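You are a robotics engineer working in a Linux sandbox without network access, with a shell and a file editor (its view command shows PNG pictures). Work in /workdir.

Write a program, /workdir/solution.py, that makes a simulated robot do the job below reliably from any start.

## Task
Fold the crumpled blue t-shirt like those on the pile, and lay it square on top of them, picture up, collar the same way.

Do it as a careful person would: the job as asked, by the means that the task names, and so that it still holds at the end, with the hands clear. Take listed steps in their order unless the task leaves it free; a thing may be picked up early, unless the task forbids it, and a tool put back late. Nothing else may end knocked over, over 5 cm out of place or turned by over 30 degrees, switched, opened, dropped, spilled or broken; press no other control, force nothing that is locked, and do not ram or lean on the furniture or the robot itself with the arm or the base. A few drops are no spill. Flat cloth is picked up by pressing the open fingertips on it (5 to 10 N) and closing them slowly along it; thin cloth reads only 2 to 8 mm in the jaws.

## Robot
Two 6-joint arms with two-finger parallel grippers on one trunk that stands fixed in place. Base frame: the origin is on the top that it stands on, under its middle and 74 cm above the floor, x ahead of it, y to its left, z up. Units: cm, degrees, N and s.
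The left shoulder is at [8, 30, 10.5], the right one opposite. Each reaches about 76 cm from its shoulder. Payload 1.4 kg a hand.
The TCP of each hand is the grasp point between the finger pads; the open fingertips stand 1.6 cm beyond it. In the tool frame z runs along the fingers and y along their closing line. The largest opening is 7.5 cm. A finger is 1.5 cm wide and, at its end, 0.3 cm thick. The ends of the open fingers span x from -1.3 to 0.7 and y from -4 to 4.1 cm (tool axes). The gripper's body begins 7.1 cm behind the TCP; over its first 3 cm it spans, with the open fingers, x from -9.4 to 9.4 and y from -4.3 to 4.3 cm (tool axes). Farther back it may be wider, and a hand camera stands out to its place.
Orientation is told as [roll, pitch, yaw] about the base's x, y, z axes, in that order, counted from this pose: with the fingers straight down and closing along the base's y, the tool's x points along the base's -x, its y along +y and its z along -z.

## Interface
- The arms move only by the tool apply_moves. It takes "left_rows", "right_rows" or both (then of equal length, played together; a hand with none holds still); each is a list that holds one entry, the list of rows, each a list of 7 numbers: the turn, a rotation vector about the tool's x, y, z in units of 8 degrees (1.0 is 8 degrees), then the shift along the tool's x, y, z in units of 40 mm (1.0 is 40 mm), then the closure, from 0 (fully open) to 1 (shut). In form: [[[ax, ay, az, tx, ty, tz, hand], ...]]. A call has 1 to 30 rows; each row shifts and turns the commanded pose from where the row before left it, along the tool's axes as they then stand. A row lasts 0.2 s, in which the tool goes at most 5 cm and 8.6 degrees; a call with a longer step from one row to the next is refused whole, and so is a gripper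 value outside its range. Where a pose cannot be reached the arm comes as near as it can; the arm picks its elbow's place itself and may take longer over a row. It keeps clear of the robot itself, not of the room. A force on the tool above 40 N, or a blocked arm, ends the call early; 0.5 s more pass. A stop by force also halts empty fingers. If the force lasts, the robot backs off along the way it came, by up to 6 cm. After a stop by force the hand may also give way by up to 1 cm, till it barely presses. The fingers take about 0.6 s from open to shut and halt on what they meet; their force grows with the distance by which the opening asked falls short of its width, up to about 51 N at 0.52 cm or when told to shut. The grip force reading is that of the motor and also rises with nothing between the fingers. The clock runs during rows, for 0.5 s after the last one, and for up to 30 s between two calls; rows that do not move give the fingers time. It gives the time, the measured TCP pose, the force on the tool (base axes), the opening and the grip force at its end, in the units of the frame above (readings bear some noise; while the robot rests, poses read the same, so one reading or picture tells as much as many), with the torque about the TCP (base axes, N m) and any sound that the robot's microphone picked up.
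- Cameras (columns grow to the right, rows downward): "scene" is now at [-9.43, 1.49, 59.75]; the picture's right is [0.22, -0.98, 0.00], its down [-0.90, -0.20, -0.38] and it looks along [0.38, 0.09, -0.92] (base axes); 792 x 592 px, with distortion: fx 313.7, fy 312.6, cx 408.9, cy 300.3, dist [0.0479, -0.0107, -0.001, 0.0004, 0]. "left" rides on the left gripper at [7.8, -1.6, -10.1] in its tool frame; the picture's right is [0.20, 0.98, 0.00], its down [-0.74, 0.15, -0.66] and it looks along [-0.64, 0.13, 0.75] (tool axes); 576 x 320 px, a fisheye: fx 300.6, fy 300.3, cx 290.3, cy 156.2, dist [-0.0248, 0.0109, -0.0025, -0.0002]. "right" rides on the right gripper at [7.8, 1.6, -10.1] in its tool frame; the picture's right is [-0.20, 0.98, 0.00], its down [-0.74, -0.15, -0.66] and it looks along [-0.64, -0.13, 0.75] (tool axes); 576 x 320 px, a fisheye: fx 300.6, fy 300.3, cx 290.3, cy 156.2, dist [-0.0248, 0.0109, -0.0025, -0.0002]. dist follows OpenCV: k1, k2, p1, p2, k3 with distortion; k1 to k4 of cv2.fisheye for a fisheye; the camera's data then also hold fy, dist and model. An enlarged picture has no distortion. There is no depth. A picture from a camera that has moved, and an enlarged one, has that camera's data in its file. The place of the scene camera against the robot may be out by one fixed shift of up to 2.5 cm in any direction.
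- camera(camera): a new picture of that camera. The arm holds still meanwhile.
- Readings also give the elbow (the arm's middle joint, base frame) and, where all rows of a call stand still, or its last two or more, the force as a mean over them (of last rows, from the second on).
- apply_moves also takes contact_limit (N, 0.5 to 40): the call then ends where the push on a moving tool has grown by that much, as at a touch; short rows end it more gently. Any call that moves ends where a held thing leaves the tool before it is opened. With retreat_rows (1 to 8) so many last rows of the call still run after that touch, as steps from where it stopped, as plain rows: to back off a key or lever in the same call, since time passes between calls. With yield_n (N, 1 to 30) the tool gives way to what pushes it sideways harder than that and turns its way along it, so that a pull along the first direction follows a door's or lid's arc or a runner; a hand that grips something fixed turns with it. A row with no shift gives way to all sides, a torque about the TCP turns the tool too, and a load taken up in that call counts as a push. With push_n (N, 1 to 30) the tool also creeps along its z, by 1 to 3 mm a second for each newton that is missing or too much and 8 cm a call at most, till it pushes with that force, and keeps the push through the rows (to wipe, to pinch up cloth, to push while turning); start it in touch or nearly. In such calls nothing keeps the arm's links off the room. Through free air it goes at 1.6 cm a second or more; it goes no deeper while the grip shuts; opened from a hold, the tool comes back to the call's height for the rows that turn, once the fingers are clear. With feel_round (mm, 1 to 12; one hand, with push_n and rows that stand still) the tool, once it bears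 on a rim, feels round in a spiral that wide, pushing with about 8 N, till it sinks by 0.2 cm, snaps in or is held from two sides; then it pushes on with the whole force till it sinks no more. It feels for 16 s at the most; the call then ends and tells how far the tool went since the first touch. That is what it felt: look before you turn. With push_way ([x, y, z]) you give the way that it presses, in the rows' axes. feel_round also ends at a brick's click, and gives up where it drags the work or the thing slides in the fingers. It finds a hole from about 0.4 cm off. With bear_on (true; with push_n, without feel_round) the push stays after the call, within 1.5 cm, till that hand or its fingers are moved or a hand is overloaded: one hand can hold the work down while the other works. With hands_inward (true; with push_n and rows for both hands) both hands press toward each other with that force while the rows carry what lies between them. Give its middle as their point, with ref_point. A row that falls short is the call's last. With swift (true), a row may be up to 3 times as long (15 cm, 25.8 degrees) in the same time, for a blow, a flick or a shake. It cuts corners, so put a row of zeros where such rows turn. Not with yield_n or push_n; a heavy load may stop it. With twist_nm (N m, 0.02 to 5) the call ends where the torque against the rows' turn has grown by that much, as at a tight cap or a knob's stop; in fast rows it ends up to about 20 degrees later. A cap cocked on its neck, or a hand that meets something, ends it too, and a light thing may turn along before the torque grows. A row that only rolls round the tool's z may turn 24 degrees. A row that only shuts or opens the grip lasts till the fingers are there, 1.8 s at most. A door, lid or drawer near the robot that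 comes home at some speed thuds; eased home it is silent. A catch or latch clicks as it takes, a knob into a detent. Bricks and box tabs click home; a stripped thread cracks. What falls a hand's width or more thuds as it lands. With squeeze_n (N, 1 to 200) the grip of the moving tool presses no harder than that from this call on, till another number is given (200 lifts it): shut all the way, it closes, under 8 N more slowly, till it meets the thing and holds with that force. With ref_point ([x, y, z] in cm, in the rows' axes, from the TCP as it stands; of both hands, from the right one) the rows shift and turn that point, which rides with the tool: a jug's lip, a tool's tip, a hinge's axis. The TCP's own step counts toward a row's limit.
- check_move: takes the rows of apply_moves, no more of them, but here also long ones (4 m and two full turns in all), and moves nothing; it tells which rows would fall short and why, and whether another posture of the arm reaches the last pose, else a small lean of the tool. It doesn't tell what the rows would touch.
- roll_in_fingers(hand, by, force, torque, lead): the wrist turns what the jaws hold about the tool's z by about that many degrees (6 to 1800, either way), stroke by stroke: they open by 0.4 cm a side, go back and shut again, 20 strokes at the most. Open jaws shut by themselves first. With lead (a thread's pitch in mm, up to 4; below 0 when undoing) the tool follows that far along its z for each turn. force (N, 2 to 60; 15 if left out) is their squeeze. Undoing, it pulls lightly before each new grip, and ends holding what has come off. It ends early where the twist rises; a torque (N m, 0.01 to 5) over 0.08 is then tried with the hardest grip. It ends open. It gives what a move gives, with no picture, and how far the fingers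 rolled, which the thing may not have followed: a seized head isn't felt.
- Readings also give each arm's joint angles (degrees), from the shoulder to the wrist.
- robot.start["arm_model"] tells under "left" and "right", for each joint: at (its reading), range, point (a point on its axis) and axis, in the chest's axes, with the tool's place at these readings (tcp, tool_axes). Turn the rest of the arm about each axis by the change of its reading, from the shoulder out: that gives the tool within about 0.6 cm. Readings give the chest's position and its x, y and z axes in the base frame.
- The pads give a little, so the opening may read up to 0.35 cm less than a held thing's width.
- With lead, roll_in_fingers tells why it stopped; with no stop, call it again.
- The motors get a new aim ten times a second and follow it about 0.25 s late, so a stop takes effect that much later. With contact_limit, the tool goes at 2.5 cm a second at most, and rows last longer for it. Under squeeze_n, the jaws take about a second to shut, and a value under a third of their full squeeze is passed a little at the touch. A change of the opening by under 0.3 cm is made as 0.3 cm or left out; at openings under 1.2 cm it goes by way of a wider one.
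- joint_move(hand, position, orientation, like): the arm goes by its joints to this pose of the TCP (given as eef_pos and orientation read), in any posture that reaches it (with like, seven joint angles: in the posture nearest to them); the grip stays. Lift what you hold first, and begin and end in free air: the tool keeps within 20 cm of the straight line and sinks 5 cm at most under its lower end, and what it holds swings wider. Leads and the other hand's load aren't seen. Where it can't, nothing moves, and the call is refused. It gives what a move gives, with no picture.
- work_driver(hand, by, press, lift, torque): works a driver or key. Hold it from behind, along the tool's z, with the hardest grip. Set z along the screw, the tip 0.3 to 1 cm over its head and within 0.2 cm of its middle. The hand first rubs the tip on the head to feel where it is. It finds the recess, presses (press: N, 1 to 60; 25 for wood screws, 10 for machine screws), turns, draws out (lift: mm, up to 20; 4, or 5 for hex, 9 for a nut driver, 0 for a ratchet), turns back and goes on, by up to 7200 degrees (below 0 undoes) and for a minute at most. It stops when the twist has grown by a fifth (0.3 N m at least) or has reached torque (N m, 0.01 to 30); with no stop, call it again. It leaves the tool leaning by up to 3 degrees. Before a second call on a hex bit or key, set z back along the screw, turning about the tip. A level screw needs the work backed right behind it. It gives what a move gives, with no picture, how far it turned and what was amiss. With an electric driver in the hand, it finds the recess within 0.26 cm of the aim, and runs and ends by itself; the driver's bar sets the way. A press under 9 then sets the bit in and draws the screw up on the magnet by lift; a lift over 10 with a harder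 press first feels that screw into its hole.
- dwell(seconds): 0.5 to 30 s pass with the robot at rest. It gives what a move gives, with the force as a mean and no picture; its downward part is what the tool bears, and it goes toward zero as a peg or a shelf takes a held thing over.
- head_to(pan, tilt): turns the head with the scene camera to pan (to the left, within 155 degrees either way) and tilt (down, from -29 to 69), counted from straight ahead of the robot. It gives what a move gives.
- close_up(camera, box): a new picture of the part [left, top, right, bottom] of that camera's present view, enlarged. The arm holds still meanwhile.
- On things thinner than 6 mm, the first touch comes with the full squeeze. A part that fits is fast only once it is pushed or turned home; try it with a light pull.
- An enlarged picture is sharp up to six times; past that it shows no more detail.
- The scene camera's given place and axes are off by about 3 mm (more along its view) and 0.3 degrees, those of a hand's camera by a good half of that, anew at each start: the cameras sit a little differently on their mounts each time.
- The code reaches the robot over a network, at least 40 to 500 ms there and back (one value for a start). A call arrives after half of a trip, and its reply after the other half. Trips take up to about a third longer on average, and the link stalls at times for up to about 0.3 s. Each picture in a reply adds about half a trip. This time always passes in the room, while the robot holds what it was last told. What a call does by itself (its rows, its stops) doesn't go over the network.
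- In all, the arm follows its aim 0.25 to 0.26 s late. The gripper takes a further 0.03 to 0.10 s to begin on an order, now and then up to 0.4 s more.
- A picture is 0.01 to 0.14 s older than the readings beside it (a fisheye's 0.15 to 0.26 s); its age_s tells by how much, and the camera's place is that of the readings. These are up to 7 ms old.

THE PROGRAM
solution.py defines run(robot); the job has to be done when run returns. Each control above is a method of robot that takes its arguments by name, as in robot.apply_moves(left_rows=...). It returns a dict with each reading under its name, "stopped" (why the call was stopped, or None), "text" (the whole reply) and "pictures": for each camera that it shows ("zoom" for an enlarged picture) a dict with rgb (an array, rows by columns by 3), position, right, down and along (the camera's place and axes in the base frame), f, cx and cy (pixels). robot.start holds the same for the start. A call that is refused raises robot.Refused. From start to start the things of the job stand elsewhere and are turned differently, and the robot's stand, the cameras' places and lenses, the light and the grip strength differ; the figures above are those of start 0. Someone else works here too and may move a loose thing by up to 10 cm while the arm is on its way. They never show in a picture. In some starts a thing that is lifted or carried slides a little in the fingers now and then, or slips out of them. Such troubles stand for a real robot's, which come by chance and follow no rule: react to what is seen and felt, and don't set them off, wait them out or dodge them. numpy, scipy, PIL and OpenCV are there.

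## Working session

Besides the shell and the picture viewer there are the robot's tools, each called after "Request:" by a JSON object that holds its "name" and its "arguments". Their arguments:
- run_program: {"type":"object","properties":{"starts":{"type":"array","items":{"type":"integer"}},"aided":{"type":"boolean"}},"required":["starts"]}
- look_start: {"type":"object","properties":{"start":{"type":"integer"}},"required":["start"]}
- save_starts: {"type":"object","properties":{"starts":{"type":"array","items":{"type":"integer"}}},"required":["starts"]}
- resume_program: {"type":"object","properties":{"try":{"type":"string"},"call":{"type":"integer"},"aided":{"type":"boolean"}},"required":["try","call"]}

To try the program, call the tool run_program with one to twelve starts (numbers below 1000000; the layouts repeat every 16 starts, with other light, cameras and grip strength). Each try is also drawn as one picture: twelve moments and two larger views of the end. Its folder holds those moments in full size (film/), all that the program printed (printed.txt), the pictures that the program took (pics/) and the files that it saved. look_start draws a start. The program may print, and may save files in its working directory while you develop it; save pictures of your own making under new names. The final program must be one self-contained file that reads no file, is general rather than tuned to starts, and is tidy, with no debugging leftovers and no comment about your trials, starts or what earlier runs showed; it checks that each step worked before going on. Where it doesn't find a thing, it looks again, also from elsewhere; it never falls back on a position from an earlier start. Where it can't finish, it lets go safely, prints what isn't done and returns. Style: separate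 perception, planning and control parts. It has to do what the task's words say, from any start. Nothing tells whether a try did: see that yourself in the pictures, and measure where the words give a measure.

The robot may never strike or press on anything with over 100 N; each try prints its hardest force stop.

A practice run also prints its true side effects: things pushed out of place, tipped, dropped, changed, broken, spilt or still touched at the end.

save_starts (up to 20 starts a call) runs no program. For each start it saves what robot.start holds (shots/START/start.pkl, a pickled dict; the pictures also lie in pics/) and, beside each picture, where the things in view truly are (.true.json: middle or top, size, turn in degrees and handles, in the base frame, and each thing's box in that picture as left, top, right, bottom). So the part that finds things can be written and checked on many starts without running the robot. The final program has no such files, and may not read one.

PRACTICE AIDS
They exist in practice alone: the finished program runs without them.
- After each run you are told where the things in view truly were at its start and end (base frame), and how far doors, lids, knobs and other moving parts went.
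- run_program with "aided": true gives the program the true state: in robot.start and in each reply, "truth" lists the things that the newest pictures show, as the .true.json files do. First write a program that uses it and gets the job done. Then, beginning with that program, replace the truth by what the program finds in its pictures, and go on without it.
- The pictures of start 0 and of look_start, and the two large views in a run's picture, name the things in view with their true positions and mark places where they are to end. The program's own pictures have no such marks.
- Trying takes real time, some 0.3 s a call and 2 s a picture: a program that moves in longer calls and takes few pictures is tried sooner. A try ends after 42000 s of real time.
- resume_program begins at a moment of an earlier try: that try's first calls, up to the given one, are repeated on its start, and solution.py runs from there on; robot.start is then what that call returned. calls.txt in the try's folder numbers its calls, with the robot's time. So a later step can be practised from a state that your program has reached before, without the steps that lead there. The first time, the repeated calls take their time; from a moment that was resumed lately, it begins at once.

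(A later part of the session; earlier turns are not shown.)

```bash
cd /workdir; cat src/g_job.py; ls runs | tail -40
```

```text
# ======================================================================
# Control: the job
# ======================================================================

class Job:
    """Looks at the shirt, does the step that its state calls for, and looks again."""

    AREA = (0, -42), (88, 52)
    VIEWS = (0, 58), (8, 64), (-8, 54)
    STRIP_WIDTH = 17.4
    FULL_TRAIL = 39.0
    THICK = 0.62
    BOTH_LAYERS = 0.255
    ALL_LAYERS = 0.55
    LAST_RESTART, LAST_STEP = 1000.0, 1500.0

    def __init__(self, robot):
        self.eye, self.room = Eye(robot), Room()
        motion = MotionPlanner(robot.start, self.room)
        self.hands, self.steps = Hands(robot, motion), CreasePlanner(motion)
        self.stage, self.ends, self.undone = "heap", None, "the shirt is not folded and on the pile"
        self.regrasps = self.swaps = self.misses = 0
        self.hangings = dict.fromkeys(SIDES, 0)

    def survey(self):
        """Finds the camera's true place, the table and the pile."""
        self.hands.park()
        for view in self.VIEWS:
            self.eye.aim(*view)
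            if self.eye.calibrate():
                picture = self.eye.shoot(*self.AREA)
                self.room.table = Table(picture)
                self.room.pile = find_pile(TopView(picture, self.room.table, *self.AREA, 5, 0.0))
                if self.room.pile:
                    return True
        return False

    def shirt_in(self, view):
        return next(iter(view.patches(view.cloth & ~self.room.pile.hides(view.xy, 0.8), 50)), None)

    def look(self):
        """Finds the pile again, and the shirt on the table; if need be, from other poses of the head."""
        for attempt, pose in enumerate(self.VIEWS):
            if attempt:
                self.eye.aim(*pose)
            view = TopView(self.eye.shoot(*self.AREA), self.room.table, *self.AREA, 5, 0.0)
            self.room.pile = find_pile(view, self.room.pile) or self.room.pile
            cloth = self.shirt_in(view)
            if cloth is not None:
                low, high = view.xy[cloth].min(0) - 3, view.xy[cloth].max(0) + 3
                view = TopView(self.eye.shoot(low, high), self.room.table, low, high, 10, 0.4)
                cloth = self.shirt_in(view)
            if cloth is not None:
                sight = Sight(view, cloth, self.room)
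                keep(self, sight)  # DEV
                return sight
        raise Setback("the shirt is not in view")

    def places(self):
        return {side: self.hands.pose[side][:2] for side in SIDES}

    def held(self):
        return [side for side in SIDES if self.hands.holds(side)]

    def let_go(self, sides=SIDES, away=(0.0, 0.0)):
        self.hands.release(sides, away=away)
        self.hands.park(sides)

    def take(self, grasps, width, thinnest=None, thickest=2.5):
        """Pinches the cloth and returns the places held. Where that fails, the hands let go and avoid these places next time."""
        try:
            places = self.hands.pinch(grasps, width, thinnest or {})
            if max(self.hands.width(side) for side in grasps) > thickest:
                raise Setback("the fingers caught too many layers")
        except Setback:
            self.steps.failed += [xy for xy, _ in grasps.values()]
            self.hands.release(list(grasps))
            raise
        self.steps.failed.clear()
        self.hangings.update(dict.fromkeys(grasps, 0))
        return places

    def draw_out(self, side):
        """Draws the shirt out by the held end and takes the opposite end. A poor hold is then given up for the new one."""
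        self.stage, self.regrasps = "heap", 0
        hang, lay = self.steps.trail(side, self.hands.pose[side])
        self.hands.move(hang, rest=3)
        self.hands.confirm([side])
        self.hands.move(lay, speed=18)
        self.hands.confirm([side])
        sight, held = self.look(), self.places()[side]
        grasp = self.steps.tail(OTHER[side], sight, held)
        mark(self, "tail", {OTHER[side]: grasp})  # DEV
        log("   trail", norm(sight.outline.points - held).max(), norm(grasp[0] - held))  # DEV
        self.take({OTHER[side]: grasp}, 3.2)
        poor = norm(sight.outline.points - held).max() < self.FULL_TRAIL or self.hands.width(side) > self.THICK
        self.swaps = (self.swaps + 1) % 3 if poor else 0
        if self.swaps:
            self.let_go([side])

    def show_tail(self, lower):
        """Lets the shirt hang between the hands, lays it so that its lower edge shows, and looks at it."""
        self.hands.move(self.steps.hang(self.places()), speed=20)
        self.hands.stretch(44.0)
        self.hands.confirm()
        self.hands.move(self.steps.show_tail(norm(self.places()["left"] - self.places()["right"]), lower), speed=16)
        self.hands.confirm()
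        return self.look()

    def hang_out(self):
        """Shows the lower edge. If that is the hem, both hands let go for it; else one hand does, for a better hold."""
        self.stage, sight = "heap", self.show_tail(0)
        hem = sight.hem(whole=False)
        if hem is not None and hem[:, 0].min() < 21.5:
            mark(self, "again", {})  # DEV
            sight = self.show_tail(min(25.5 - hem[:, 0].min(), 6))
            hem = sight.hem(whole=False)
        ends, self.regrasps = self.places(), self.regrasps + 1
        self.hangings = {side: count + 1 for side, count in self.hangings.items()}
        fruitless = [side for side in SIDES if self.hangings[side] >= 3][:1]
        mark(self, "held" if hem is None else "heldhem", {})  # DEV
        log("   depth", self.steps.depth(sight, ends).max(), hem)  # DEV
        if hem is not None:
            self.let_go()
        elif self.steps.depth(sight, ends).max() > 11 and self.regrasps < 5:
            self.let_go(fruitless or [OTHER[self.steps.keeper(sight, ends)]])
        else:
            return self.let_go(fruitless or [max(SIDES, key=self.hands.width)])
        self.ends = ends

    def spread(self, grasps):
        hang, lay = self.steps.spread(self.take(grasps, 3.2))
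        self.hands.move(hang, speed=18, rest=3)
        self.hands.confirm()
        self.hands.move(lay, speed=15)
        self.stage, self.misses = "laid out", 0
        self.let_go()

    def tuck(self, grasps, first):
        places = self.take(grasps, P["topen"], {"right": self.BOTH_LAYERS})
        hang, lay, away = self.steps.tuck(places, self.STRIP_WIDTH, first)
        self.hands.move(hang, speed=14, rest=2)
        self.hands.confirm()
        self.hands.move(lay, speed=10)
        self.let_go(away=away)

    def halve(self, strip):
        grasps = self.steps.waist_grasps(strip)
        mark(self, "strip", grasps)  # DEV
        self.take({side: (xy - P["slide"][side], attitude) for side, (xy, attitude) in grasps.items()}, P["open"], dict.fromkeys(SIDES, self.BOTH_LAYERS))
        way = self.steps.halve({side: xy for side, (xy, _) in grasps.items()}, strip)
        self.hands.move({side: way[side][:1] for side in SIDES}, speed=12, slack=P["slack"], clearances=CLEARANCES[1:])
        self.hands.confirm()
        self.hands.move({side: way[side][1:] for side in SIDES}, speed=P["vroll"], slack=P["slack"], clearances=CLEARANCES[1:])
        self.hands.release(width=P["release"])
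        self.hands.move({side: [goal(xy - back * unit(strip.up), self.hands.pose[side][2] + rise) for back, rise in ((0.6, 1.8), (4, 3.5))]
                         for side, xy in self.places().items()}, speed=10)
        self.hands.park()

    def clamp(self, packet, bite):
        """Takes the packet by its sides. Where the hands miss some of its layers, they let go again."""
        clamps = self.steps.clamps(packet, bite)
        mark(self, "packet", clamps)  # DEV
        self.misses += 1
        try:
            self.hands.clamp(clamps)
            snap(self)  # DEV
            if min(self.hands.width(side) for side in SIDES) < self.ALL_LAYERS:
                raise Setback("the fingers missed some layers of the packet")
        except Setback:
            self.hands.unclamp()
            raise

    def stack(self, packet):
        """Lays the packet on the pile."""
        bite = self.steps.bite(packet, self.misses)
        self.clamp(packet, bite)
        lift, carry, lay = self.steps.stack(packet, bite)
        self.hands.move(lift, speed=12, rest=2)
        self.hands.confirm()
        self.hands.move(carry, speed=P["vcarry"], rest=3)
        self.hands.confirm()
        self.hands.move(lay, speed=P["vlay"], rest=2)
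        self.stage = "stacked"
        snap(self)  # DEV
        self.hands.unclamp()
        self.hands.park()

    def review(self):
        """Checks the shirt on the pile. One that lies badly is taken off again, while there is time to fold it anew."""
        pile = self.room.pile
        low, high = pile.centre - 22, pile.centre + 22
        self.eye.shoot(*self.AREA)  # DEV
        fault = Stacked(TopView(self.eye.shoot(low, high), self.room.table, low, high, 10, pile.height + FRESH_HEIGHT), pile).fault()
        keep(self, None); mark(self, "review", {}); log("   fault", fault); inspect(self)  # DEV
        fault = fault or P["force"]  # DEV
        if fault and self.hands.reading["t"] < self.LAST_RESTART:
            side, grasp = self.steps.off_pile()
            mark(self, "off", {side: grasp})  # DEV
            self.take({side: grasp}, 3.5)
            self.stage = "heap"
        else:
            self.stage, self.undone = "over", fault and f"the shirt is on the pile, but {fault}"

    def fold(self, sight):
        """Does the next step of the folding, if the shirt lies well for one. Returns whether it did."""
        figure = Figure(sight)
        strip = figure.strip(self.STRIP_WIDTH)
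        if strip:
            self.halve(strip)
            return True
        packet = figure.near is None and self.misses < 3 and figure.packet(self.room.pile.size)
        if packet:
            self.stack(packet)
            return True
        line = figure.fold_line()
        grasps = line and self.steps.fold_grasps(line, figure.near is None)
        if grasps:
            mark(self, "tuck", grasps)  # DEV
            self.tuck(grasps, figure.near is None)
        return bool(grasps)

    def advance(self):
        """Does the one step that the hands' holds and the shirt's look call for."""
        held, ends, self.ends = self.held(), self.ends, None
        if len(held) == 2:
            return self.hang_out()
        if held and not ends:
            return self.draw_out(held[0])
        if self.stage == "stacked":
            return self.review()
        sight = self.look()
        if not held and sight.print.whole and self.fold(sight):
            return
        hem = sight.hem()
        grasps = hem is not None and not self.steps.failed and self.steps.hem_grasps(hem)
        if grasps:
            mark(self, "hem", grasps)  # DEV
            return self.let_go(held) if held else self.spread(grasps)
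        if ends:
            grasps = self.steps.apex(sight, ends, held)
            mark(self, "apex", grasps)  # DEV
            return self.take(grasps, 3.2)
        side, grasp = self.steps.loose_end(sight, self.stage == "laid out")
        mark(self, "loose", {side: grasp})  # DEV
        self.take({side: grasp}, 3.5, thickest=2.5 if self.steps.failed or self.stage != "heap" else self.THICK)

    def recover(self, again):
        """After a setback the empty hands go out of the way; after two in a row, both hands put down what they hold."""
        held = self.held() if again else []
        if held:
            self.hands.lower(held)
        sides = [side for side in SIDES if again or self.stage == "stacked" or not self.hands.holds(side)]
        if sides:
            self.let_go(sides)

    def work(self):
        setbacks = 0
        while self.stage != "over" and self.hands.reading["t"] < self.LAST_STEP and setbacks < 8:
            if enough(self): mark(self, "end", {}); return  # DEV
            try:
                if setbacks:
                    self.recover(setbacks > 1)
                self.advance()
                setbacks = 0
            except Setback as setback:
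                log("SETBACK", setback)  # DEV
                setbacks += 1
        if self.stage != "over":
            with contextlib.suppress(Setback):
                self.recover(True)


def run(robot):
    job = Job(robot)
    restore(job)  # DEV
    if job.survey():
        job.work()
    else:
        job.undone = "the pile of folded shirts was not found"
    print(f"Not done: {job.undone}." if job.undone else "Done: the shirt lies folded on the pile.")
037_start5
038_start5
039_start16
039_start17
039_start18
039_start19
039_start20
039_start22
039_start23
039_start24
039_start25
039_start26
039_start28
039_start30
040_start32
040_start33
040_start34
040_start35
040_start36
040_start37
040_start39
040_start40
040_start41
040_start42
040_start43
040_start44
041_start48
041_start49
041_start50
041_start51
041_start52
041_start53
041_start54
041_start56
041_start57
041_start58
041_start59
041_start61
042_start58
043_start48
```

```bash
cd /workdir; cat dev/ed.py dev/sum.sh dev/lg.sh dev/st.py dev/pk.py dev/at.py; ls runs/041_start61 runs/042_start58; bash dev/sum.sh 041
```

```text
def sub(f,a,b,n=1):
    p='/workdir/'+(f if '/' in f else 'src/'+f); s=open(p).read(); assert s.count(a)>=1,(f,a); open(p,'w').write(s.replace(a,b) if n==0 else s.replace(a,b,n))
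def redef(f,name,new,indent='    '):
    import re
    p='/workdir/'+(f if '/' in f else 'src/'+f); s=open(p).read()
    m=re.search(r'^(%s@staticmethod\n)?%sdef %s\(.*?(?=^\n*(%s(def |@)|class |def |# ==)|\Z)'%(indent,indent,name,indent),s,re.S|re.M); assert m,name
    open(p,'w').write(s[:m.start()]+(new.strip('\n')+'\n' if new.strip() else '')+(s[m.end():] if new.strip() else s[m.end():].lstrip('\n')))
#!/bin/bash
for r in $(ls -d /workdir/runs/$1* | sort -V); do echo "$(basename $r): $(grep -E '^==|SETBACK' $r/log.txt | sed -E 's/\{.*\} t//; s/== //; s/SETBACK/!/' | tr '\n' '|' | cut -c1-400)"; done
#!/bin/bash
grep -E "^\[|H\[|strip|^==|SETBACK|RESULT|audit|CHECK|TEXT" /workdir/runs/$1/log.txt | sed -E 's/w=[0-9]+ //; s/ +/ /g; s/e\[[^]]*\]//g; s/np.float64//g; s/array//g' | cut -c1-${2:-150}
import sys
args=sys.argv[1:]; sys.argv=sys.argv[:1]
src=open('/workdir/dev/see.py').read().split("if __name__")[0]; exec(src)
ims=[];names=[]
for pat in args:
  for r in sorted(glob.glob('/workdir/runs/'+pat),key=lambda r:[int(x) for x in re.findall(r'\d+',r)]):
    for k,ms in marks(r).items():
      if not any(l in('done','review') for l,_ in ms): continue
      d=pickle.load(open(f'{r}/look{k:02d}.pkl','rb')); room=objs(d); pile=room.pile; pic,lo,hi=d['pics'][-1]
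      v=TopView(pic,room.table,lo,hi,10,pile.height+FRESH_HEIGHT); S=Stacked(v,pile); t=d['truth']
      print(r[-12:],k,S.print.whole,'over',round(S.overhang,1),*((f'turn {S.turn:.1f} off',S.offset,'size',S.print.size) if S.print.whole else ()), *(() if not t else ('| true c',(np.array(t['centre'][:2])-pile.centre)@pile.axes,'corners',((np.array(t['corners'])[:,:2]-pile.centre)@pile.axes).round(1).tolist(),'top',t['top_z'])))
      im=img(v,300)
      box=pile.centre+(np.array([[1,1],[1,-1],[-1,-1],[-1,1]])*[9.45,11.45])@pile.axes.T
      cv2.polylines(im,[np.array([px(v,p) for p in box])],True,(0,255,255),1)
      if t:
        for c in t['corners']: cv2.circle(im,px(v,c),3,(0,0,255),-1)
      ims.append(im[40:400,40:400]); names.append(r.split('/')[-1].replace('_start','s')+f'#{k}')
sheet(ims,min(len(ims),5),1.0,names)
# pk.py run_glob : packets before clamping, with the finger paths
import sys
args=sys.argv[1:]; sys.argv=sys.argv[:1]
src=open('/workdir/dev/see.py').read().split("if __name__")[0]; exec(src)
ims=[];names=[]
for pat in args:
  for r in sorted(glob.glob('/workdir/runs/'+pat),key=lambda r:[int(x) for x in re.findall(r'\d+',r)]):
    for k,ms in marks(r).items():
      for l,g in ms:
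        if l!='packet': continue
        d=pickle.load(open(f'{r}/look{k:02d}.pkl','rb')); room=objs(d); pic,lo,hi=d['pics'][-1]
        c=(np.array(g['left'][:2])+g['right'][:2])/2+[0,-4]
        v=TopView(pic,room.table,c-17,c+17,10,0.4); im=img(v,300)
        for side,(x,y,yaw,*_) in g.items():
            p=np.array([x,y]); q=p-5.8*unit(yaw-90)
            cv2.line(im,px(v,p),px(v,q),(255,0,255),2)
        t=d['truth']
        if t:
            for i,cc in enumerate(t['own_corners']): cv2.circle(im,px(v,cc),3,(0,0,255) if i<2 else (0,160,0),-1)
            for cc in t['corners']: cv2.circle(im,px(v,cc),3,(0,255,255),-1)
        ims.append(im); names.append(r.split('/')[-1].replace('_start','s')+f'#{k}')
sheet(ims,min(len(ims),6),1.0,names)
# at.py run_glob label [nth]: the call after which the hands are parked before that look
import sys,glob,re
for r in sorted(glob.glob('/workdir/runs/'+sys.argv[1])):
    L=open(r+'/log.txt').read().split('\n'); ks=[i for i,l in enumerate(L) if re.match(r'== \d+ '+sys.argv[2],l)]
    n=int(sys.argv[3]) if len(sys.argv)>3 else 0
    if len(ks)<=n: continue
    t=[float(re.search(r't=([\d.]+)',l).group(1)) for l in L[:ks[n]] if l.startswith('[')][-1]
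    C=open(r+'/calls.txt').read().split('\n')
    print(r.split('/')[-1],t,[c for c in C if re.search(r'\b%.1f\b'%t,c) or re.search(r'\b%d\b'%round(t),c.split(None,1)[-1] if c else '')][:3])
runs/041_start61:
calls.txt
film
film.png
log.txt
look01.pkl
look02.pkl
look03.pkl
look04.pkl
look05.pkl
look06.pkl
look07.pkl
look08.pkl
look09.pkl
look10.pkl
look11.pkl
look12.pkl
look13.pkl
look14.pkl
marks.txt
pics
printed.txt
solution.py
states.txt

runs/042_start58:
calls.txt
film
film.png
log.txt
look01.pkl
look02.pkl
marks.txt
pics
printed.txt
solution.py
states.txt
041_start48: 1 loose  5.1|2 tail  28.7|3 held  50.7|4 apex  56.7|5 heldhem  82.3|6 hem  88.5|7 tuck  120.4|8 tuck  149.0|9 strip  176.7|10 packet  209.0|! stopped in row 12 (right hand): the force on the tool passed its limit at 43 N (the readings are from after the stop); the commanded pose is now the measured one|11 packet  231.7|! stopped in row 10 (right hand): the force on the tool passed its limit at 40 
041_start49: 1 loose  4.0|2 tail  24.2|3 held  46.6|4 apex  51.1|5 heldhem  72.5|6 hem  77.2|7 tuck  106.2|8 tuck  131.6|9 strip  151.2|10 packet  178.1|! stopped in row 12 (right hand): the force on the tool passed its limit at 49 N (the readings are from after the stop); the commanded pose is now the measured one|11 packet  197.2|12 review  229.8|12 off  247.3|13 tail  264.4|13 end  277.4|
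041_start50: 1 loose  4.2|2 tail  26.3|! stopped in row 4 (left hand): the held thing left the tool; the commanded pose is now the measured one|3 tail  54.2|4 heldhem  73.9|5 hem  80.9|6 tuck  110.7|7 tuck  137.9|8 strip  163.7|9 packet  193.4|! stopped in row 10 (right hand): the force on the tool passed its limit at 53 N (the readings are from after the stop); the commanded pose is now the measured one|10 pa
041_start51: 1 loose  5.3|2 tail  29.1|3 held  56.5|4 apex  62.2|5 heldhem  86.8|6 hem  92.7|7 tuck  123.7|8 tuck  152.4|9 strip  175.4|10 packet  206.6|! stopped in row 12 (right hand): the force on the tool passed its limit at 41 N (the readings are from after the stop); the commanded pose is now the measured one|11 packet  228.9|! the fingers missed some layers of the packet|12 packet  253.4|! stopped in ro
041_start52: 1 loose  4.2|2 tail  24.0|3 heldhem  44.9|4 hem  49.5|5 tuck  78.3|6 tuck  103.7|7 strip  123.2|8 packet  151.0|9 review  187.4|9 off  204.9|10 tail  221.5|11 tail  245.7|12 held  263.4|13 tail  278.5|13 end  285.6|
041_start53: 1 loose  4.5|2 tail  26.8|3 held  47.7|4 apex  57.5|5 heldhem  81.1|6 hem  86.6|7 tuck  116.8|8 loose  144.3|9 tail  162.7|10 held  182.8|11 apex  187.9|12 held  213.6|13 apex  219.1|14 held  243.7|15 tail  264.9|15 end  277.6|
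041_start54: 1 loose  3.9|2 tail  23.7|3 held  43.0|4 apex  52.1|5 heldhem  73.1|6 hem  77.7|7 tuck  106.4|8 tuck  131.7|9 strip  151.6|10 packet  180.2|! stopped in row 12 (right hand): the force on the tool passed its limit at 44 N (the readings are from after the stop); the commanded pose is now the measured one|11 packet  199.8|! the fingers missed some layers of the packet|12 packet  221.2|! stopped in ro
041_start56: 1 loose  5.2|2 tail  29.8|3 held  59.3|4 apex  65.7|5 heldhem  90.8|6 hem  101.8|7 tuck  134.2|8 tuck  163.7|9 strip  187.5|10 packet  217.0|! stopped in row 10 (right hand): the force on the tool passed its limit at 41 N (the readings are from after the stop); the commanded pose is now the measured one|11 packet  239.8|! stopped in row 9 (right hand): the force on the tool passed its limit at 43 
041_start57: 1 loose  5.1|2 tail  29.8|3 held  53.7|4 apex  59.8|5 heldhem  86.2|6 hem  92.9|7 tuck  126.4|8 tuck  155.9|9 strip  179.7|10 packet  211.9|! stopped in row 10 (right hand): the force on the tool passed its limit at 47 N (the readings are from after the stop); the commanded pose is now the measured one|11 packet  234.9|! stopped in row 9 (right hand): the force on the tool passed its limit at 42 N
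041_start58: 1 loose  4.4|2 tail  26.0|3 held  48.5|4 apex  53.4|5 heldhem  76.5|6 hem  81.6|7 tuck  112.0|8 tuck  138.3|9 strip  159.3|10 packet  187.7|! stopped in row 11 (right hand): the force on the tool passed its limit at 40 N (the readings are from after the stop); the commanded pose is now the measured one|11 packet  208.2|! stopped in row 9 (right hand): the force on the tool passed its limit at 40 N
041_start59: 1 loose  4.0|2 tail  25.0|3 held  46.0|4 apex  50.8|5 heldhem  72.8|6 hem  82.2|7 loose  110.7|8 tail  128.2|9 held  146.5|10 apex  151.1|11 heldhem  173.8|12 hem  179.0|13 tuck  209.1|14 loose  235.4|! the fingers caught no cloth|15 loose  266.4|15 end  274.0|
041_start61: 1 loose  4.0|2 tail  23.4|3 heldhem  43.2|4 hem  48.4|5 tuck  79.1|6 tuck  110.2|7 strip  135.4|8 loose  162.7|9 tail  180.2|10 tail  203.1|11 heldhem  223.4|12 hem  228.5|13 loose  259.8|14 tail  276.4|14 end  283.2|
```

```bash
cd /workdir; cat dev/see.py dev/pl.py dev/m3.py dev/mock.py dev/tr.py dev/shape.py; grep -n "packet\|strip\|==\|SETBACK" runs/041_start61/log.txt | cut -c1-220
```

```text
# see.py cols scale  run_glob[:looks] ...   montage of looks with marks
exec(open('/workdir/dev/per.py').read())
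def log(*a): pass
LOW,HIGH=np.array([2.,-38]),np.array([66.,46])
def objs(d):
    room=Room(); t=Table.__new__(Table); t.white,t.edge=d['white'],d['edge']; room.table=t
    p=Pile.__new__(Pile); p.__dict__.update(d['pile']); room.pile=p; return room
def sight_of(d):
    room=objs(d); pic,low,high=d['pics'][-1]
    v=TopView(pic,room.table,low,high,10,0.4)
    ps=v.patches(v.cloth&~room.pile.hides(v.xy,0.8),50)
    return Sight(v,ps[0],room),room
def marks(run):
    m={}
    if os.path.exists(run+'/marks.txt'):
        for l in open(run+'/marks.txt'):
            k,label,g=json.loads(l); m.setdefault(k,[]).append((label,g))
    return m
def tile(f,scale=5):
    d=pickle.load(open(f,'rb')); run=os.path.dirname(f); k=int(f[-6:-4]); s,room=sight_of(d)
    v=TopView(d['pics'][0][0],room.table,LOW,HIGH,scale,0.4); im=img(v)
    z=TopView(d['pics'][-1][0],room.table,LOW,HIGH,scale,0.4); lo,hi=d['pics'][-1][1:]
    m=((v.xy>lo)&(v.xy<hi)).all(-1); im[m]=img(z)[m]
    im=np.ascontiguousarray((255*(im/255.)**0.7).astype(np.uint8))
    for p,st,fr in zip(s.outline.points[::2],s.outline.stitch[::2],s.free[::2]):
        if st>0.03: cv2.circle(im,px(v,p),1,(0,255,255),-1)
    t=d.get('truth')
    if t:
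        for i,c in enumerate(t['own_corners']): cv2.circle(im,px(v,c),3,(0,0,255) if i<2 else (0,160,0),-1)
        cv2.circle(im,px(v,t['neck']),3,(255,255,255),-1)
    lab=''
    for label,g in marks(run).get(k,[]):
        lab+=' '+label
        for side,(x,y,yaw,*_) in g.items():
            col=(255,0,255) if side=='left' else (0,140,255); c=np.array([x,y]); u=unit(yaw+90)*1.8
            cv2.line(im,px(v,c-u),px(v,c+u),col,2); cv2.line(im,px(v,c),px(v,c+unit(yaw)*1.5),col,1)
    return im,f"{run.split('/')[-1].replace('_start','s')} #{k}{lab} t{d['t']:.0f}"
if __name__=='__main__':
    files=[]
    for a in sys.argv[3:]:
        pat,_,ks=a.partition(':')
        for run in sorted(glob.glob('/workdir/runs/'+pat),key=lambda r:[int(x) for x in re.findall(r'\d+',r)]):
            fs=sorted(glob.glob(run+'/look*.pkl'))
            if ks: fs=[fs[int(k)-(int(k)>0)] for k in ks.split(',') if len(fs)>=abs(int(k))]
            files+=fs
    ts=[tile(f,float(sys.argv[2])) for f in files]
    sheet([t[0] for t in ts],int(sys.argv[1]),1.0,[t[1] for t in ts])
import sys,pickle,time
exec(''.join(open('/workdir/src/'+f).read() for f in ('a_head.py','b_view.py','c_shirt.py','d_motion.py','d_steps.py','e_control.py')))
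np.set_printoptions(precision=1,suppress=True,linewidth=200)
def setup(n,run=None):
    import glob
    d=pickle.load(open(run or sorted(glob.glob(f'/workdir/runs/*_start{n}/look01.pkl'))[0],'rb'))
    room=Room(); t=Table.__new__(Table); t.white,t.edge=d['white'],d['edge']; room.table=t
    p=Pile.__new__(Pile); p.__dict__.update(d['pile']); room.pile=p
    m=MotionPlanner(pickle.load(open(f'/workdir/shots/{n}/start.pkl','rb')),room); return m,CreasePlanner(m)
def show(m,poses,ways,every=4):
    p=m.plan(poses,ways,18,1.4); n=len(next(iter(p.values()))); full={k:p.get(k,np.tile(poses[k],(n,1))) for k in SIDES}; tr=m.trouble(full)
    for i in list(range(0,n-1,every))+[n-1]: print('  ',i,full['left'][i][:6],full['right'][i][:6],f'{tr[i]:.1f}')
    print('max trouble',tr.max().round(1)); return {k:full[k][-1] for k in SIDES}
import sys,os,runpy,pickle,numpy as np,glob,time
sys.path.insert(0,'/workdir/dev'); import mock
os.makedirs('/tmp/mock',exist_ok=True); os.chdir('/tmp/mock'); os.system('rm -f *')
g=runpy.run_path('/workdir/solution.py'); n=int(sys.argv[1])
class M(mock.Mock):
    def close_up(s,camera,box):
        return dict(s.r,pictures={'zoom':s.pics.pop(0)})
    def apply_moves(s,**k):
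        r=super().apply_moves(**k)
        for q in ('left','right'):
            if getattr(s,'thick',0): r[q+'_gripper_width']=max(r[q+'_gripper_width'],.7)
        return r
r=M(n,[]); r.pics=[]
def L(run,k): return [dict(p[0]) for p in pickle.load(open(f'/workdir/runs/{run}/look{k:02d}.pkl','rb'))['pics']]
looks=[a.split(':') for a in sys.argv[2:]]
r.pics=[L(looks[0][0],1)[0]]+[p for run,ks in looks for k in ks.split(',') for p in L(run,int(k))]
job=g['Job'](r); job.eye.calibrate=lambda:True; g['restore'](job); job.survey()
st=job.stack
def stack(p): r.thick=1; return st(p)
job.stack=stack
try:
    while job.stage!='done' and r.pics: t=time.time(); job.advance(); print('cpu',round(time.time()-t,1))
finally: os.system("grep -v '   H' log.txt | sed 's/ e\\[[^]]*\\]//g; s/ F[-0-9.]*//g; s/array//g' | cut -c1-170")
import pickle,sys,os,runpy,copy,glob,json,numpy as np
sys.path.insert(0,'/workdir/dev'); from geo import load
from scipy.spatial.transform import Rotation as Rot
R0=np.diag([-1.,1,-1])
class Refused(Exception): pass
class Mock:
    Refused=Refused
    def __init__(s,n,files):
        s.start=pickle.load(open(f'/workdir/shots/{n}/start.pkl','rb')); s.start['t']=0
        s.r=dict(s.start); s.files=files; s.k=0; s.wide=load(f'/workdir/shots/{n}/pics/000_scene.png')
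        s.p={k:np.array(s.r[k+'_eef_pos']) for k in('left','right')}; s.R={k:Rot.from_euler('xyz',s.r[k+'_orientation'],degrees=True).as_matrix()@R0 for k in s.p}
    def apply_moves(s,**kw):
        s.r=dict(s.r); s.r['text']=''
        for k in s.p:
            if k+'_rows' in kw:
                rows=kw[k+'_rows'][0]; assert 1<=len(rows)<=30; f=3 if kw.get('swift') else 1
                for r in rows:
                    assert np.linalg.norm(r[:3])*8<8.6*f and np.linalg.norm(r[3:6])*4<5*f and 0<=r[6]<=1,(k,r)
                    s.p[k]=s.p[k]+s.R[k]@np.array(r[3:6])*4; s.R[k]=s.R[k]@Rot.from_rotvec(np.array(r[:3])*8,degrees=True).as_matrix()
                s.r[k+'_eef_pos']=list(s.p[k]); s.r[k+'_orientation']=list(Rot.from_matrix(s.R[k]@R0).as_euler('xyz',degrees=True)); s.r[k+'_gripper_width']=round(max(.3,7.5*(1-r[6])),2)
        s.r['t']=round(s.r['t']+.2*len(rows)+.8,1); return s.r
    def joint_move(s,hand,position,orientation):
        R=Rot.from_euler('xyz',orientation,degrees=True).as_matrix()@R0
        assert np.abs(s.p[hand]-position).max()<.05 and np.abs(R-s.R[hand]).max()<.01,(s.p[hand],position,R,s.R[hand]); return s.r
    def head_to(s,**k): return s.r
    def check_move(s,**k): return dict(s.r,text="every row is in reach")
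    def dwell(s,**k): return s.r
    def camera(s,camera): return dict(s.r,pictures={camera:s.wide})
    def close_up(s,camera,box):
        f=s.files[min(s.k//2,len(s.files)-1)]; s.k+=1
        return dict(s.r,pictures={'zoom':load(f)})
if __name__=='__main__':
    files=[f'/workdir/runs/025_start{sys.argv[1]}/pics/005_zoom.png']+[os.path.abspath(f) for f in sys.argv[2:]]
    os.makedirs('/tmp/mock',exist_ok=True); os.chdir('/tmp/mock'); os.system('rm -f *')
    g=runpy.run_path('/workdir/solution.py')
    try: g['run'](Mock(int(sys.argv[1]),files))
    finally: os.system("grep -v '   H' log.txt | sed 's/ e\\[[^]]*\\]//g; s/ F[-0-9.]*//g' | cut -c1-170")
import sys,re,glob,pickle,numpy as np
np.set_printoptions(precision=1,suppress=True,linewidth=200)
def arr(s): return np.array(s.replace(',',' ').replace('[',' ').replace(']',' ').split(),float)
for r in sorted(glob.glob('/workdir/runs/'+sys.argv[1]),key=lambda r:[int(x) for x in re.findall(r'\d+',r)]):
    T=open(r+'/log.txt').read()
    if 'review' not in T: continue
    T=T[:T.index(' review')]; k=T.rindex('packet {'); head=T[k:T.index('\n',k)]
    L=T[k:].split('\n'); pile=pickle.load(open(r+'/look01.pkl','rb'))['pile']
    print(r[-7:],'pile',pile['centre'],round(pile['up'],1))
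    for a,b in zip(L,L[1:]):
        if not a.startswith('[') or 'H[' not in b: continue
        l,rr=[arr(x) for x in re.findall(r'\| [lr] (\[[^]]*\])',a)]; el,er=[arr(x) for x in re.findall(r' e(\[[^]]*\])',a)]; w=re.findall(r' w([\d.]+) ',a)
        H=arr(re.search(r'H(\[\[.*?\]\])',b).group(1)).reshape(2,3); S=arr(re.search(r'S(\[\[.*?\]\])',b).group(1)).reshape(2,3); N=arr(re.search(r'N(\[.*?\])',b).group(1))
        name=a[1:a.index(']')]
        if name.startswith('park'): mid=pile['centre']; u=pile['axes'][:,0]
        else: mid=(l+rr)[:2]/2; u=(l-rr)[:2]; u/=np.linalg.norm(u)
        v=np.array([-u[1],u[0]]); f=lambda p:np.array([(p[:2]-mid)@u,(p[:2]-mid)@v,p[2]])
        pm=((l+rr)[:2]/2-pile['centre'])@pile['axes']
        print(f"   {name:14s} span {np.linalg.norm((l-rr)[:2]):4.1f} hd {np.degrees(np.arctan2(u[1],u[0])):5.1f} z {l[2]:4.1f},{rr[2]:4.1f} w {w[0]:4s},{w[1]:4s} H {f(H[0])} {f(H[1])} S {f(S.mean(0))} N {f(N)}", f"mid {pm}" if np.abs(pm).max()<14 else '')
import glob,pickle,json,re,sys,numpy as np
np.set_printoptions(precision=1,suppress=True,linewidth=200)
for want in sys.argv[2].split(','):
  rows=[]
  for r in sorted(sum([glob.glob('/workdir/runs/'+p) for p in sys.argv[1].split(',')],[])):
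    seen=False
    for l in open(r+'/marks.txt'):
        k,label,g=json.loads(l)
        if label=='strip': seen=False
        if label!=want or (seen and label=='packet'): continue
        seen=label=='packet'
        t=pickle.load(open(f'{r}/look{k:02d}.pkl','rb'))['truth']
        C=np.array(t['corners'])[:,:2]; N=np.array(t['neck'][:2]); H=np.array(t['own_corners'])[:2,:2]
        o=np.argsort(np.linalg.norm(C-N,axis=1)); top,bot=C[o[:2]],C[o[2:]]
        v=top.mean(0)-bot.mean(0); L=np.linalg.norm(v); v/=L; u=np.array([v[1],-v[0]]); A=np.stack([u,v],1); c=C.mean(0)
        top,bot=[(lambda p:p[np.argsort(p[:,0])])((p-c)@A) for p in (top,bot)]; n=(N-c)@A; h=(H-c)@A
        row=[np.ptp(top[:,0]),np.ptp(bot[:,0]),n[0],n[1]-bot[:,1].mean(),top[1,1]-top[0,1],bot[1,1]-bot[0,1],*(h[:,1]-bot[:,1].mean()),*h[:,0],np.degrees(np.arctan2(v[1],v[0]))]
        rows.append(row); print(want,r[-11:],np.array(row))
  print('cols: topW botW neckX len topSkew botSkew hemY(2) hemX(2) up'); print('mean',np.mean(rows,0)); print('std ',np.std(rows,0))
7:== 1 loose {'right': (array([ 25.3, -22.3]), array([57.8,  0. ,  0. ]))} t 4.0
19:== 2 tail {'left': (array([24.1, 19.5]), array([-99.9,   0. ,   0. ]))} t 23.4
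34:== 3 heldhem {} t 43.2
41:== 4 hem {'right': (array([25.1, -9.9]), array([27.1,  0. ,  0. ])), 'left': (array([24.2, 15.3]), array([-22.9,   0. ,   0. ]))} t 48.4
60:== 5 tuck {'right': (array([ 25.4, -19.1]), array([81.8,  0. ,  0. ])), 'left': (array([24.3, 17.1]), array([-105.2,    0. ,    0. ]))} t 79.1
89:== 6 tuck {'right': (array([ 31.4, -17.8]), array([103.,   0.,   0.])), 'left': (array([32.7, 19.5]), array([-92.,   0.,   0.]))} t 110.2
102:   strip [ -9.8   7.5 -26.9  16.5   1.3]
103:== 7 strip {'right': (array([19. ,  1.2]), array([-1.5, 42. ,  0. ])), 'left': (array([32. ,  0.9]), array([ -1.5, -10. ,   0. ]))} t 135.4
118:   packet [-11.4  -5.6] [ 9.4 17. ] 1.3997603397932945 89.26475522244564
119:== 8 loose {'right': (array([ 19.4, -16.6]), array([45.,  0.,  0.]))} t 162.7
128:== 9 tail {'left': (array([25.7,  4.1]), array([-97.6,   0. ,   0. ]))} t 180.2
142:== 10 tail {'right': (array([ 26.5, -19. ]), array([102.7,   0. ,   0. ]))} t 203.1
158:== 11 heldhem {} t 223.4
165:== 12 hem {'right': (array([24.6, -9.8]), array([26.6,  0. ,  0. ])), 'left': (array([23.9, 15.2]), array([-23.4,   0. ,   0. ]))} t 228.5
182:== 13 loose {'right': (array([ 21.1, -16.4]), array([45.9,  0. ,  0. ]))} t 259.8
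191:== 14 tail {'left': (array([21.8, 18.8]), array([-60.5,   0. ,   0. ]))} t 276.4
197:== 14 end {} t 283.2
```

```bash
cd /workdir; python3 dev/st.py '042*' '043*' '041*'; ls runs/043_start48/pics runs/043_start48/film; cat runs/043_start48/printed.txt; cat runs/043_start48/log.txt | cut -c1-260
```

```text
/042_start58 2 True over 0.2 turn -6.0 off [-1.02  1.32] size [12.57  7.88] | true c [-1.93 -0.92] corners [[8.0, 9.4], [-12.3, 8.8], [-10.7, -10.1], [7.4, -9.4]] top 8.4
/043_start48 2 True over 0.3 turn -1.9 off [-1.91 -0.77] size [10.69  8.23] | true c [-0.85 -1.92] corners [[-10.2, 8.0], [-10.6, -10.0], [6.9, -11.9], [9.6, 7.8]] top 8.3
/041_start49 12 True over 0.7 turn 5.5 off [-0.1  -1.29] size [12.32  8.07] | true c [-0.05 -2.61] corners [[-7.9, 7.4], [-8.8, -10.5], [7.4, -11.7], [7.9, 7.9]] top 9.0
/041_start52 9 True over 0.7 turn 3.0 off [-0.85 -1.35] size [12.6   7.63] | true c [ 0.29 -1.95] corners [[9.2, 7.7], [-8.2, 8.0], [-9.6, -11.3], [9.0, -10.7]] top 8.3
runs/043_start48/film:
00_0s.png
01_23s.png
02_43s.png
03_57s.png
04_76s.png
05_96s.png
06_120s.png
07_144s.png
08_177s.png
09_202s.png
10_228s.png
11_258s.png

runs/043_start48/pics:
141_scene.json
141_scene.png
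142_zoom.json
142_zoom.png
143_zoom.json
143_zoom.png
144_zoom.json
144_zoom.png
145_zoom.json
145_zoom.png
164_zoom.json
164_zoom.png
165_zoom.json
165_zoom.png
166_zoom.json
166_zoom.png
[park>move] t=210.4 w=1381 | l [24.9 34.7 20.5] e[-0.1  0.  -0. ] a[14 20  0] F-1.2 w3.96 | r [ 25.6 -30.1  20.5] e[ 0.1 -0.1 -0. ] a[ 0 20  0] F-1.6 w4.03 
      H[[17.3,0.4,0.2],[29.3,2.4,1.0]] S[[24.5,-3.6,0.9],[26.2,-2.0,0.6]] N[23.5,4.1,0.2] open 0.29 top 4.4
[run>survey] t=211.4 w=1382 | l [24.9 34.7 20.4] e[-0.   0.  -0.1] a[14 20  0] F-0.7 w3.96 | r [ 25.6 -30.1  20.5] e[ 0.1 -0.1 -0. ] a[ 0 20  0] F-1.1 w4.03 
      H[[17.3,0.4,0.2],[29.3,2.4,1.0]] S[[24.5,-3.6,0.9],[26.2,-2.0,0.6]] N[23.5,4.1,0.2] open 0.29 top 4.4
[run>survey] t=212.5 w=1383 | l [24.9 34.7 20.4] e[-0.   0.  -0.1] a[14 20  0] F-0.8 w3.96 | r [ 25.6 -30.   20.5] e[ 0.1 -0.   0. ] a[ 0 20  0] F-0.2 w4.03 
      H[[17.3,0.4,0.2],[29.3,2.4,1.0]] S[[24.5,-3.6,0.9],[26.2,-2.0,0.6]] N[23.5,4.1,0.2] open 0.29 top 4.4
   packet [-9.1 -5.7] [10.5 17.2] 1.6157985616352537 94.55564110755265
== 1 packet {'left': (array([29.5, -1.4]), array([-85.4,  15. , -22. ])), 'right': (array([19. , -2.2]), array([ 94.6,  10. , -28. ]))} t 212.5
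[clamp>move] t=222.0 w=1393 | l [33.4 -1.1  3.9] e[ 0.3 -0.   0.7] a[-85  16 -22] F0.9 w6.47 | r [14.7 -2.5  3.7] e[0.  0.1 0.1] a[ 98  17 -21] F-0.5 w6.53 
      H[[17.3,0.4,0.2],[29.3,2.4,1.0]] S[[24.5,-3.6,0.9],[26.2,-2.0,0.6]] N[23.5,4.1,0.2] open 0.29 top 4.4
[clamp>slide] t=223.6 w=1401 | l [33.5 -1.2  1.6] e[ 0.3 -0.1  1.4] a[-85  16 -22] F6.8 w6.44 | r [14.8 -2.2  1.7] e[0.1 0.2 1.5] a[ 98  17 -21] F12.9 w6.5 
      H[[17.2,0.5,0.2],[29.3,2.4,1.0]] S[[24.5,-3.6,0.9],[26.2,-2.0,0.6]] N[23.5,4.1,0.2] open 0.29 top 4.4
[clamp>slide] t=227.7 w=1449 | l [30.3 -1.7  0.9] e[ 0.8 -0.3  1.3] a[-85  16 -22] F6.5 w0.69 | r [19.2 -1.5  1.2] e[0.2 0.8 1. ] a[ 98  17 -21] F6.7 w0.73 
      H[[18.7,1.3,0.1],[28.7,2.6,0.7]] S[[24.6,-3.7,1.0],[26.4,-2.1,0.6]] N[23.9,4.8,0.2] open 0.25 top 4.4
[clamp>slide] t=233.7 w=1542 | l [30.3 -1.7  0.9] e[ 0.8 -0.3  1.2] a[-85  16 -22] F5.7 w0.69 | r [19.2 -1.5  1.2] e[0.2 0.8 0.9] a[ 98  17 -21] F5.0 w0.73 
      H[[18.7,1.3,0.2],[28.7,2.6,0.7]] S[[24.6,-3.7,1.0],[26.4,-2.1,0.6]] N[23.9,4.8,0.2] open 0.25 top 4.4
   audit trouble 1.3 at row 0 of 13
[stack>move] t=238.2 w=1602 | l [30.8 -9.1 20.6] e[-0.   0.2 -0.7] a[-84  28   3] F-1.5 w0.66 | r [ 19.3 -10.   20.6] e[-0.1  0.2 -0.7] a[ 95  10 -45] F-1.9 w0.69 
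      H[[18.2,-7.1,17.8],[29.7,-5.2,17.6]] S[[25.3,-11.2,16.5],[26.6,-8.9,16.7]] N[24.4,-3.5,17.0] open 0.19 top 23.0
[stack>move] t=242.9 w=1661 | l [52.6 19.7 22.2] e[-0.2 -0.3  0.2] a[-48  25  15] F-1.3 w0.63 | r [44.4 11.8 21.8] e[-0.3 -0.1 -0.2] a[135  10 -55] F-1.2 w0.69 
      H[[41.6,13.9,19.6],[49.9,22.3,19.7]] S[[49.5,15.1,17.5],[49.2,17.6,18.4]] N[44.3,20.6,19.3] open 0.18 top 25.1
[stack>move] t=247.3 w=1719 | l [44.5 28.6  6.3] e[ 0.4 -0.1  0.6] a[-45  15 -20] F1.1 w0.59 | r [36.2 20.   6.2] e[ 0.2 -0.5  0.5] a[135  10 -45] F0.5 w0.69 
      H[[34.2,21.8,4.3],[40.8,29.6,4.8]] S[[43.2,21.5,5.2],[42.5,24.0,4.7]] N[36.2,28.1,4.3] open 0.26 top 9.0
[unclamp>move] t=250.8 w=1757 | l [47.5 32.1  7.4] e[-0.2 -0.2  0.2] a[-43  19 -17] F-1.6 w3.0 | r [33.2 17.8  7.4] e[ 0.2  0.2 -0.6] a[135  10 -45] F-0.8 w3.37 
      H[[34.3,22.0,4.3],[41.0,29.7,4.8]] S[[43.2,21.5,5.2],[42.5,24.0,4.7]] N[36.2,28.2,4.3] open 0.29 top 8.3
[park>move] t=256.4 w=1763 | l [25.4 34.6 20.6] e[ 0.4 -0.1  0.1] a[14 20  0] F0.1 w3.99 | r [ 25.6 -30.   20.4] e[ 0.1  0.  -0.1] a[ 0 20  0] F0.8 w3.99 
      H[[34.3,22.0,4.3],[41.0,29.7,4.8]] S[[43.2,21.5,5.2],[42.5,24.0,4.7]] N[36.2,28.2,4.3] open 0.29 top 8.3
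== 2 review {} t 256.4
   fault None
RESULT corners [[-10.18564521792018, 7.980654993353308], [-10.61256228480077, -9.97979438348596], [6.852693007856926, -11.891562560408087], [9.613323549518704, 7.836309068646179]] top 8.3 {'name': 'blue t-shirt', 'centre': [43.8, 19.5, 5.6], 'corners': [[30.2,
== 2 off {'left': (array([37.4, 21.5]), array([-45.,   0.,   0.]))} t 256.4
```

View /workdir/pics/t.png

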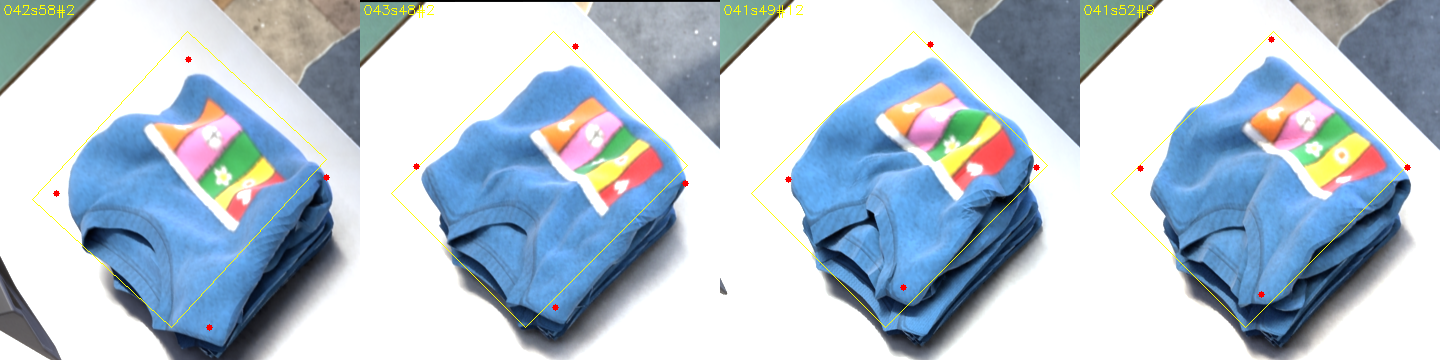

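```bash
cd /workdir; python3 -c "
from PIL import Image
for f in ['runs/043_start48/film.png','runs/043_start48/film/11_258s.png','runs/043_start48/pics/166_zoom.png','runs/043_start48/pics/143_zoom.png','runs/043_start48/pics/145_zoom.png']: print(Image.open(f).size)
a=Image.open('runs/043_start48/pics/166_zoom.png'); b=Image.open('runs/043_start48/pics/145_zoom.png'); c=Image.open('runs/043_start48/pics/144_zoom.png')
W=Image.new('RGB',(a.width+b.width,max(a.height,b.height)+c.height)); W.paste(a,(0,0)); W.paste(b,(a.width,0)); W.paste(c,(0,max(a.height,b.height))); W.save('pics/t.png'); print(W.size)"
```

```text
(1280, 1000)
(640, 400)
(792, 588)
(792, 588)
(792, 588)
(1584, 1176)
```

View /workdir/pics/t.png

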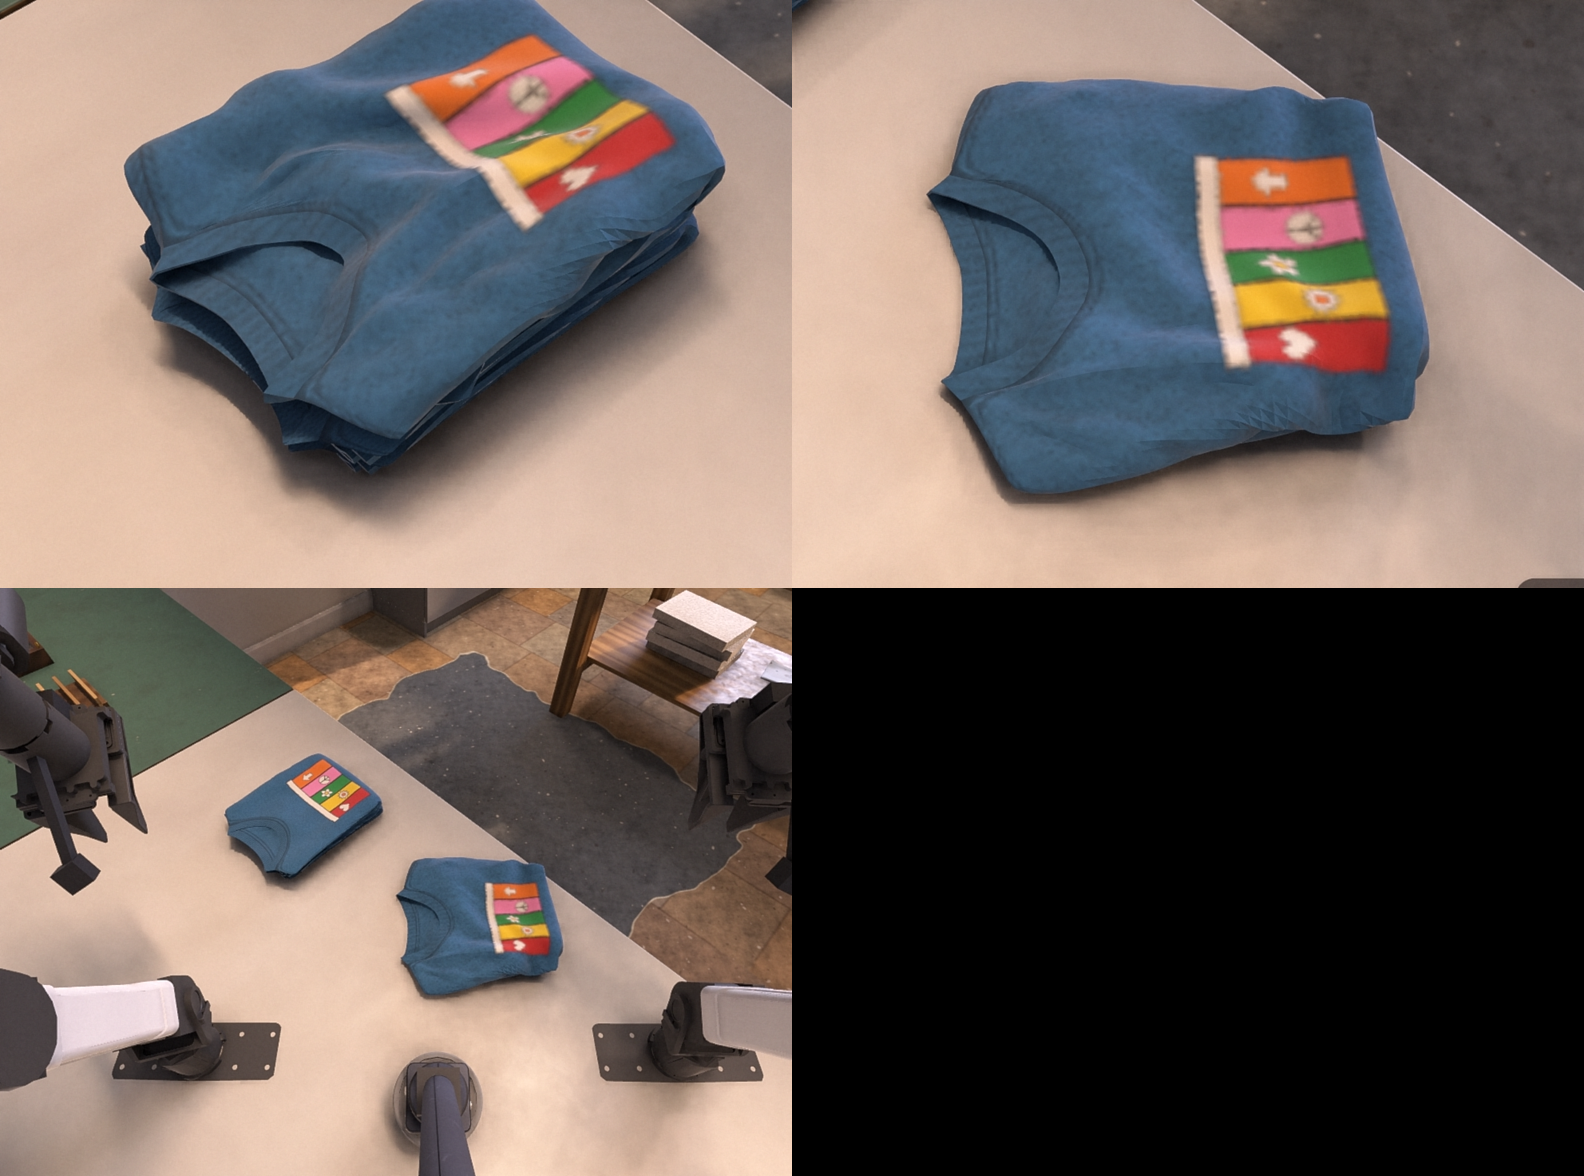

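```bash
cd /workdir; cat dev/y.py; python3 dev/at.py '041_start48' packet; python3 dev/at.py '041_start58' packet; sed -n 136,146p runs/043_start48/calls.txt | cut -c1-150; tail -5 solution.py | cut -c1-300; ls -la runs/043_start48/ | head -20
```

```text
STATES = {}
P["inspect"] = 0
P["stop"] = ("off",)
P["force"] = "forced"
041_start48 209.0 ['108 209.0 s apply_moves', '109 209.3 s close_up']
041_start58 187.7 ['109 187.7 s apply_moves', '111 188.3 s close_up', '112 188.9 s check_move']
136 257.8 s close_up
OLD_EDGE = [0.7071067811865476, -0.7071067811865475, -34.849999999999895]
STATES = {}
P["inspect"] = 0
P["stop"] = ("off",)
P["force"] = "forced"
total 6984
drwxr-xr-x   4 agent agent    4096 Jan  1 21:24 .
drwxr-xr-x 128 agent agent    4096 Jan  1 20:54 ..
-rw-r--r--   1 agent agent    2938 Jan  1  1970 calls.txt
drwxr-xr-x   2 agent agent    4096 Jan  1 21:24 film
-rw-r--r--   1 agent agent 1426605 Jan  1  1970 film.png
-rw-r--r--   1 agent agent    4073 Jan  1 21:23 log.txt
-rw-r--r--   1 agent agent 2796958 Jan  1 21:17 look01.pkl
-rw-r--r--   1 agent agent 2796958 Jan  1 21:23 look02.pkl
-rw-r--r--   1 agent agent     201 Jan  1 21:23 marks.txt
drwxr-xr-x   2 agent agent    4096 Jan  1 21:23 pics
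-rw-r--r--   1 agent agent       0 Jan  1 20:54 printed.txt
-rw-r--r--   1 agent agent   91494 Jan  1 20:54 solution.py
-rw-r--r--   1 agent agent    1725 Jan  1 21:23 states.txt
```

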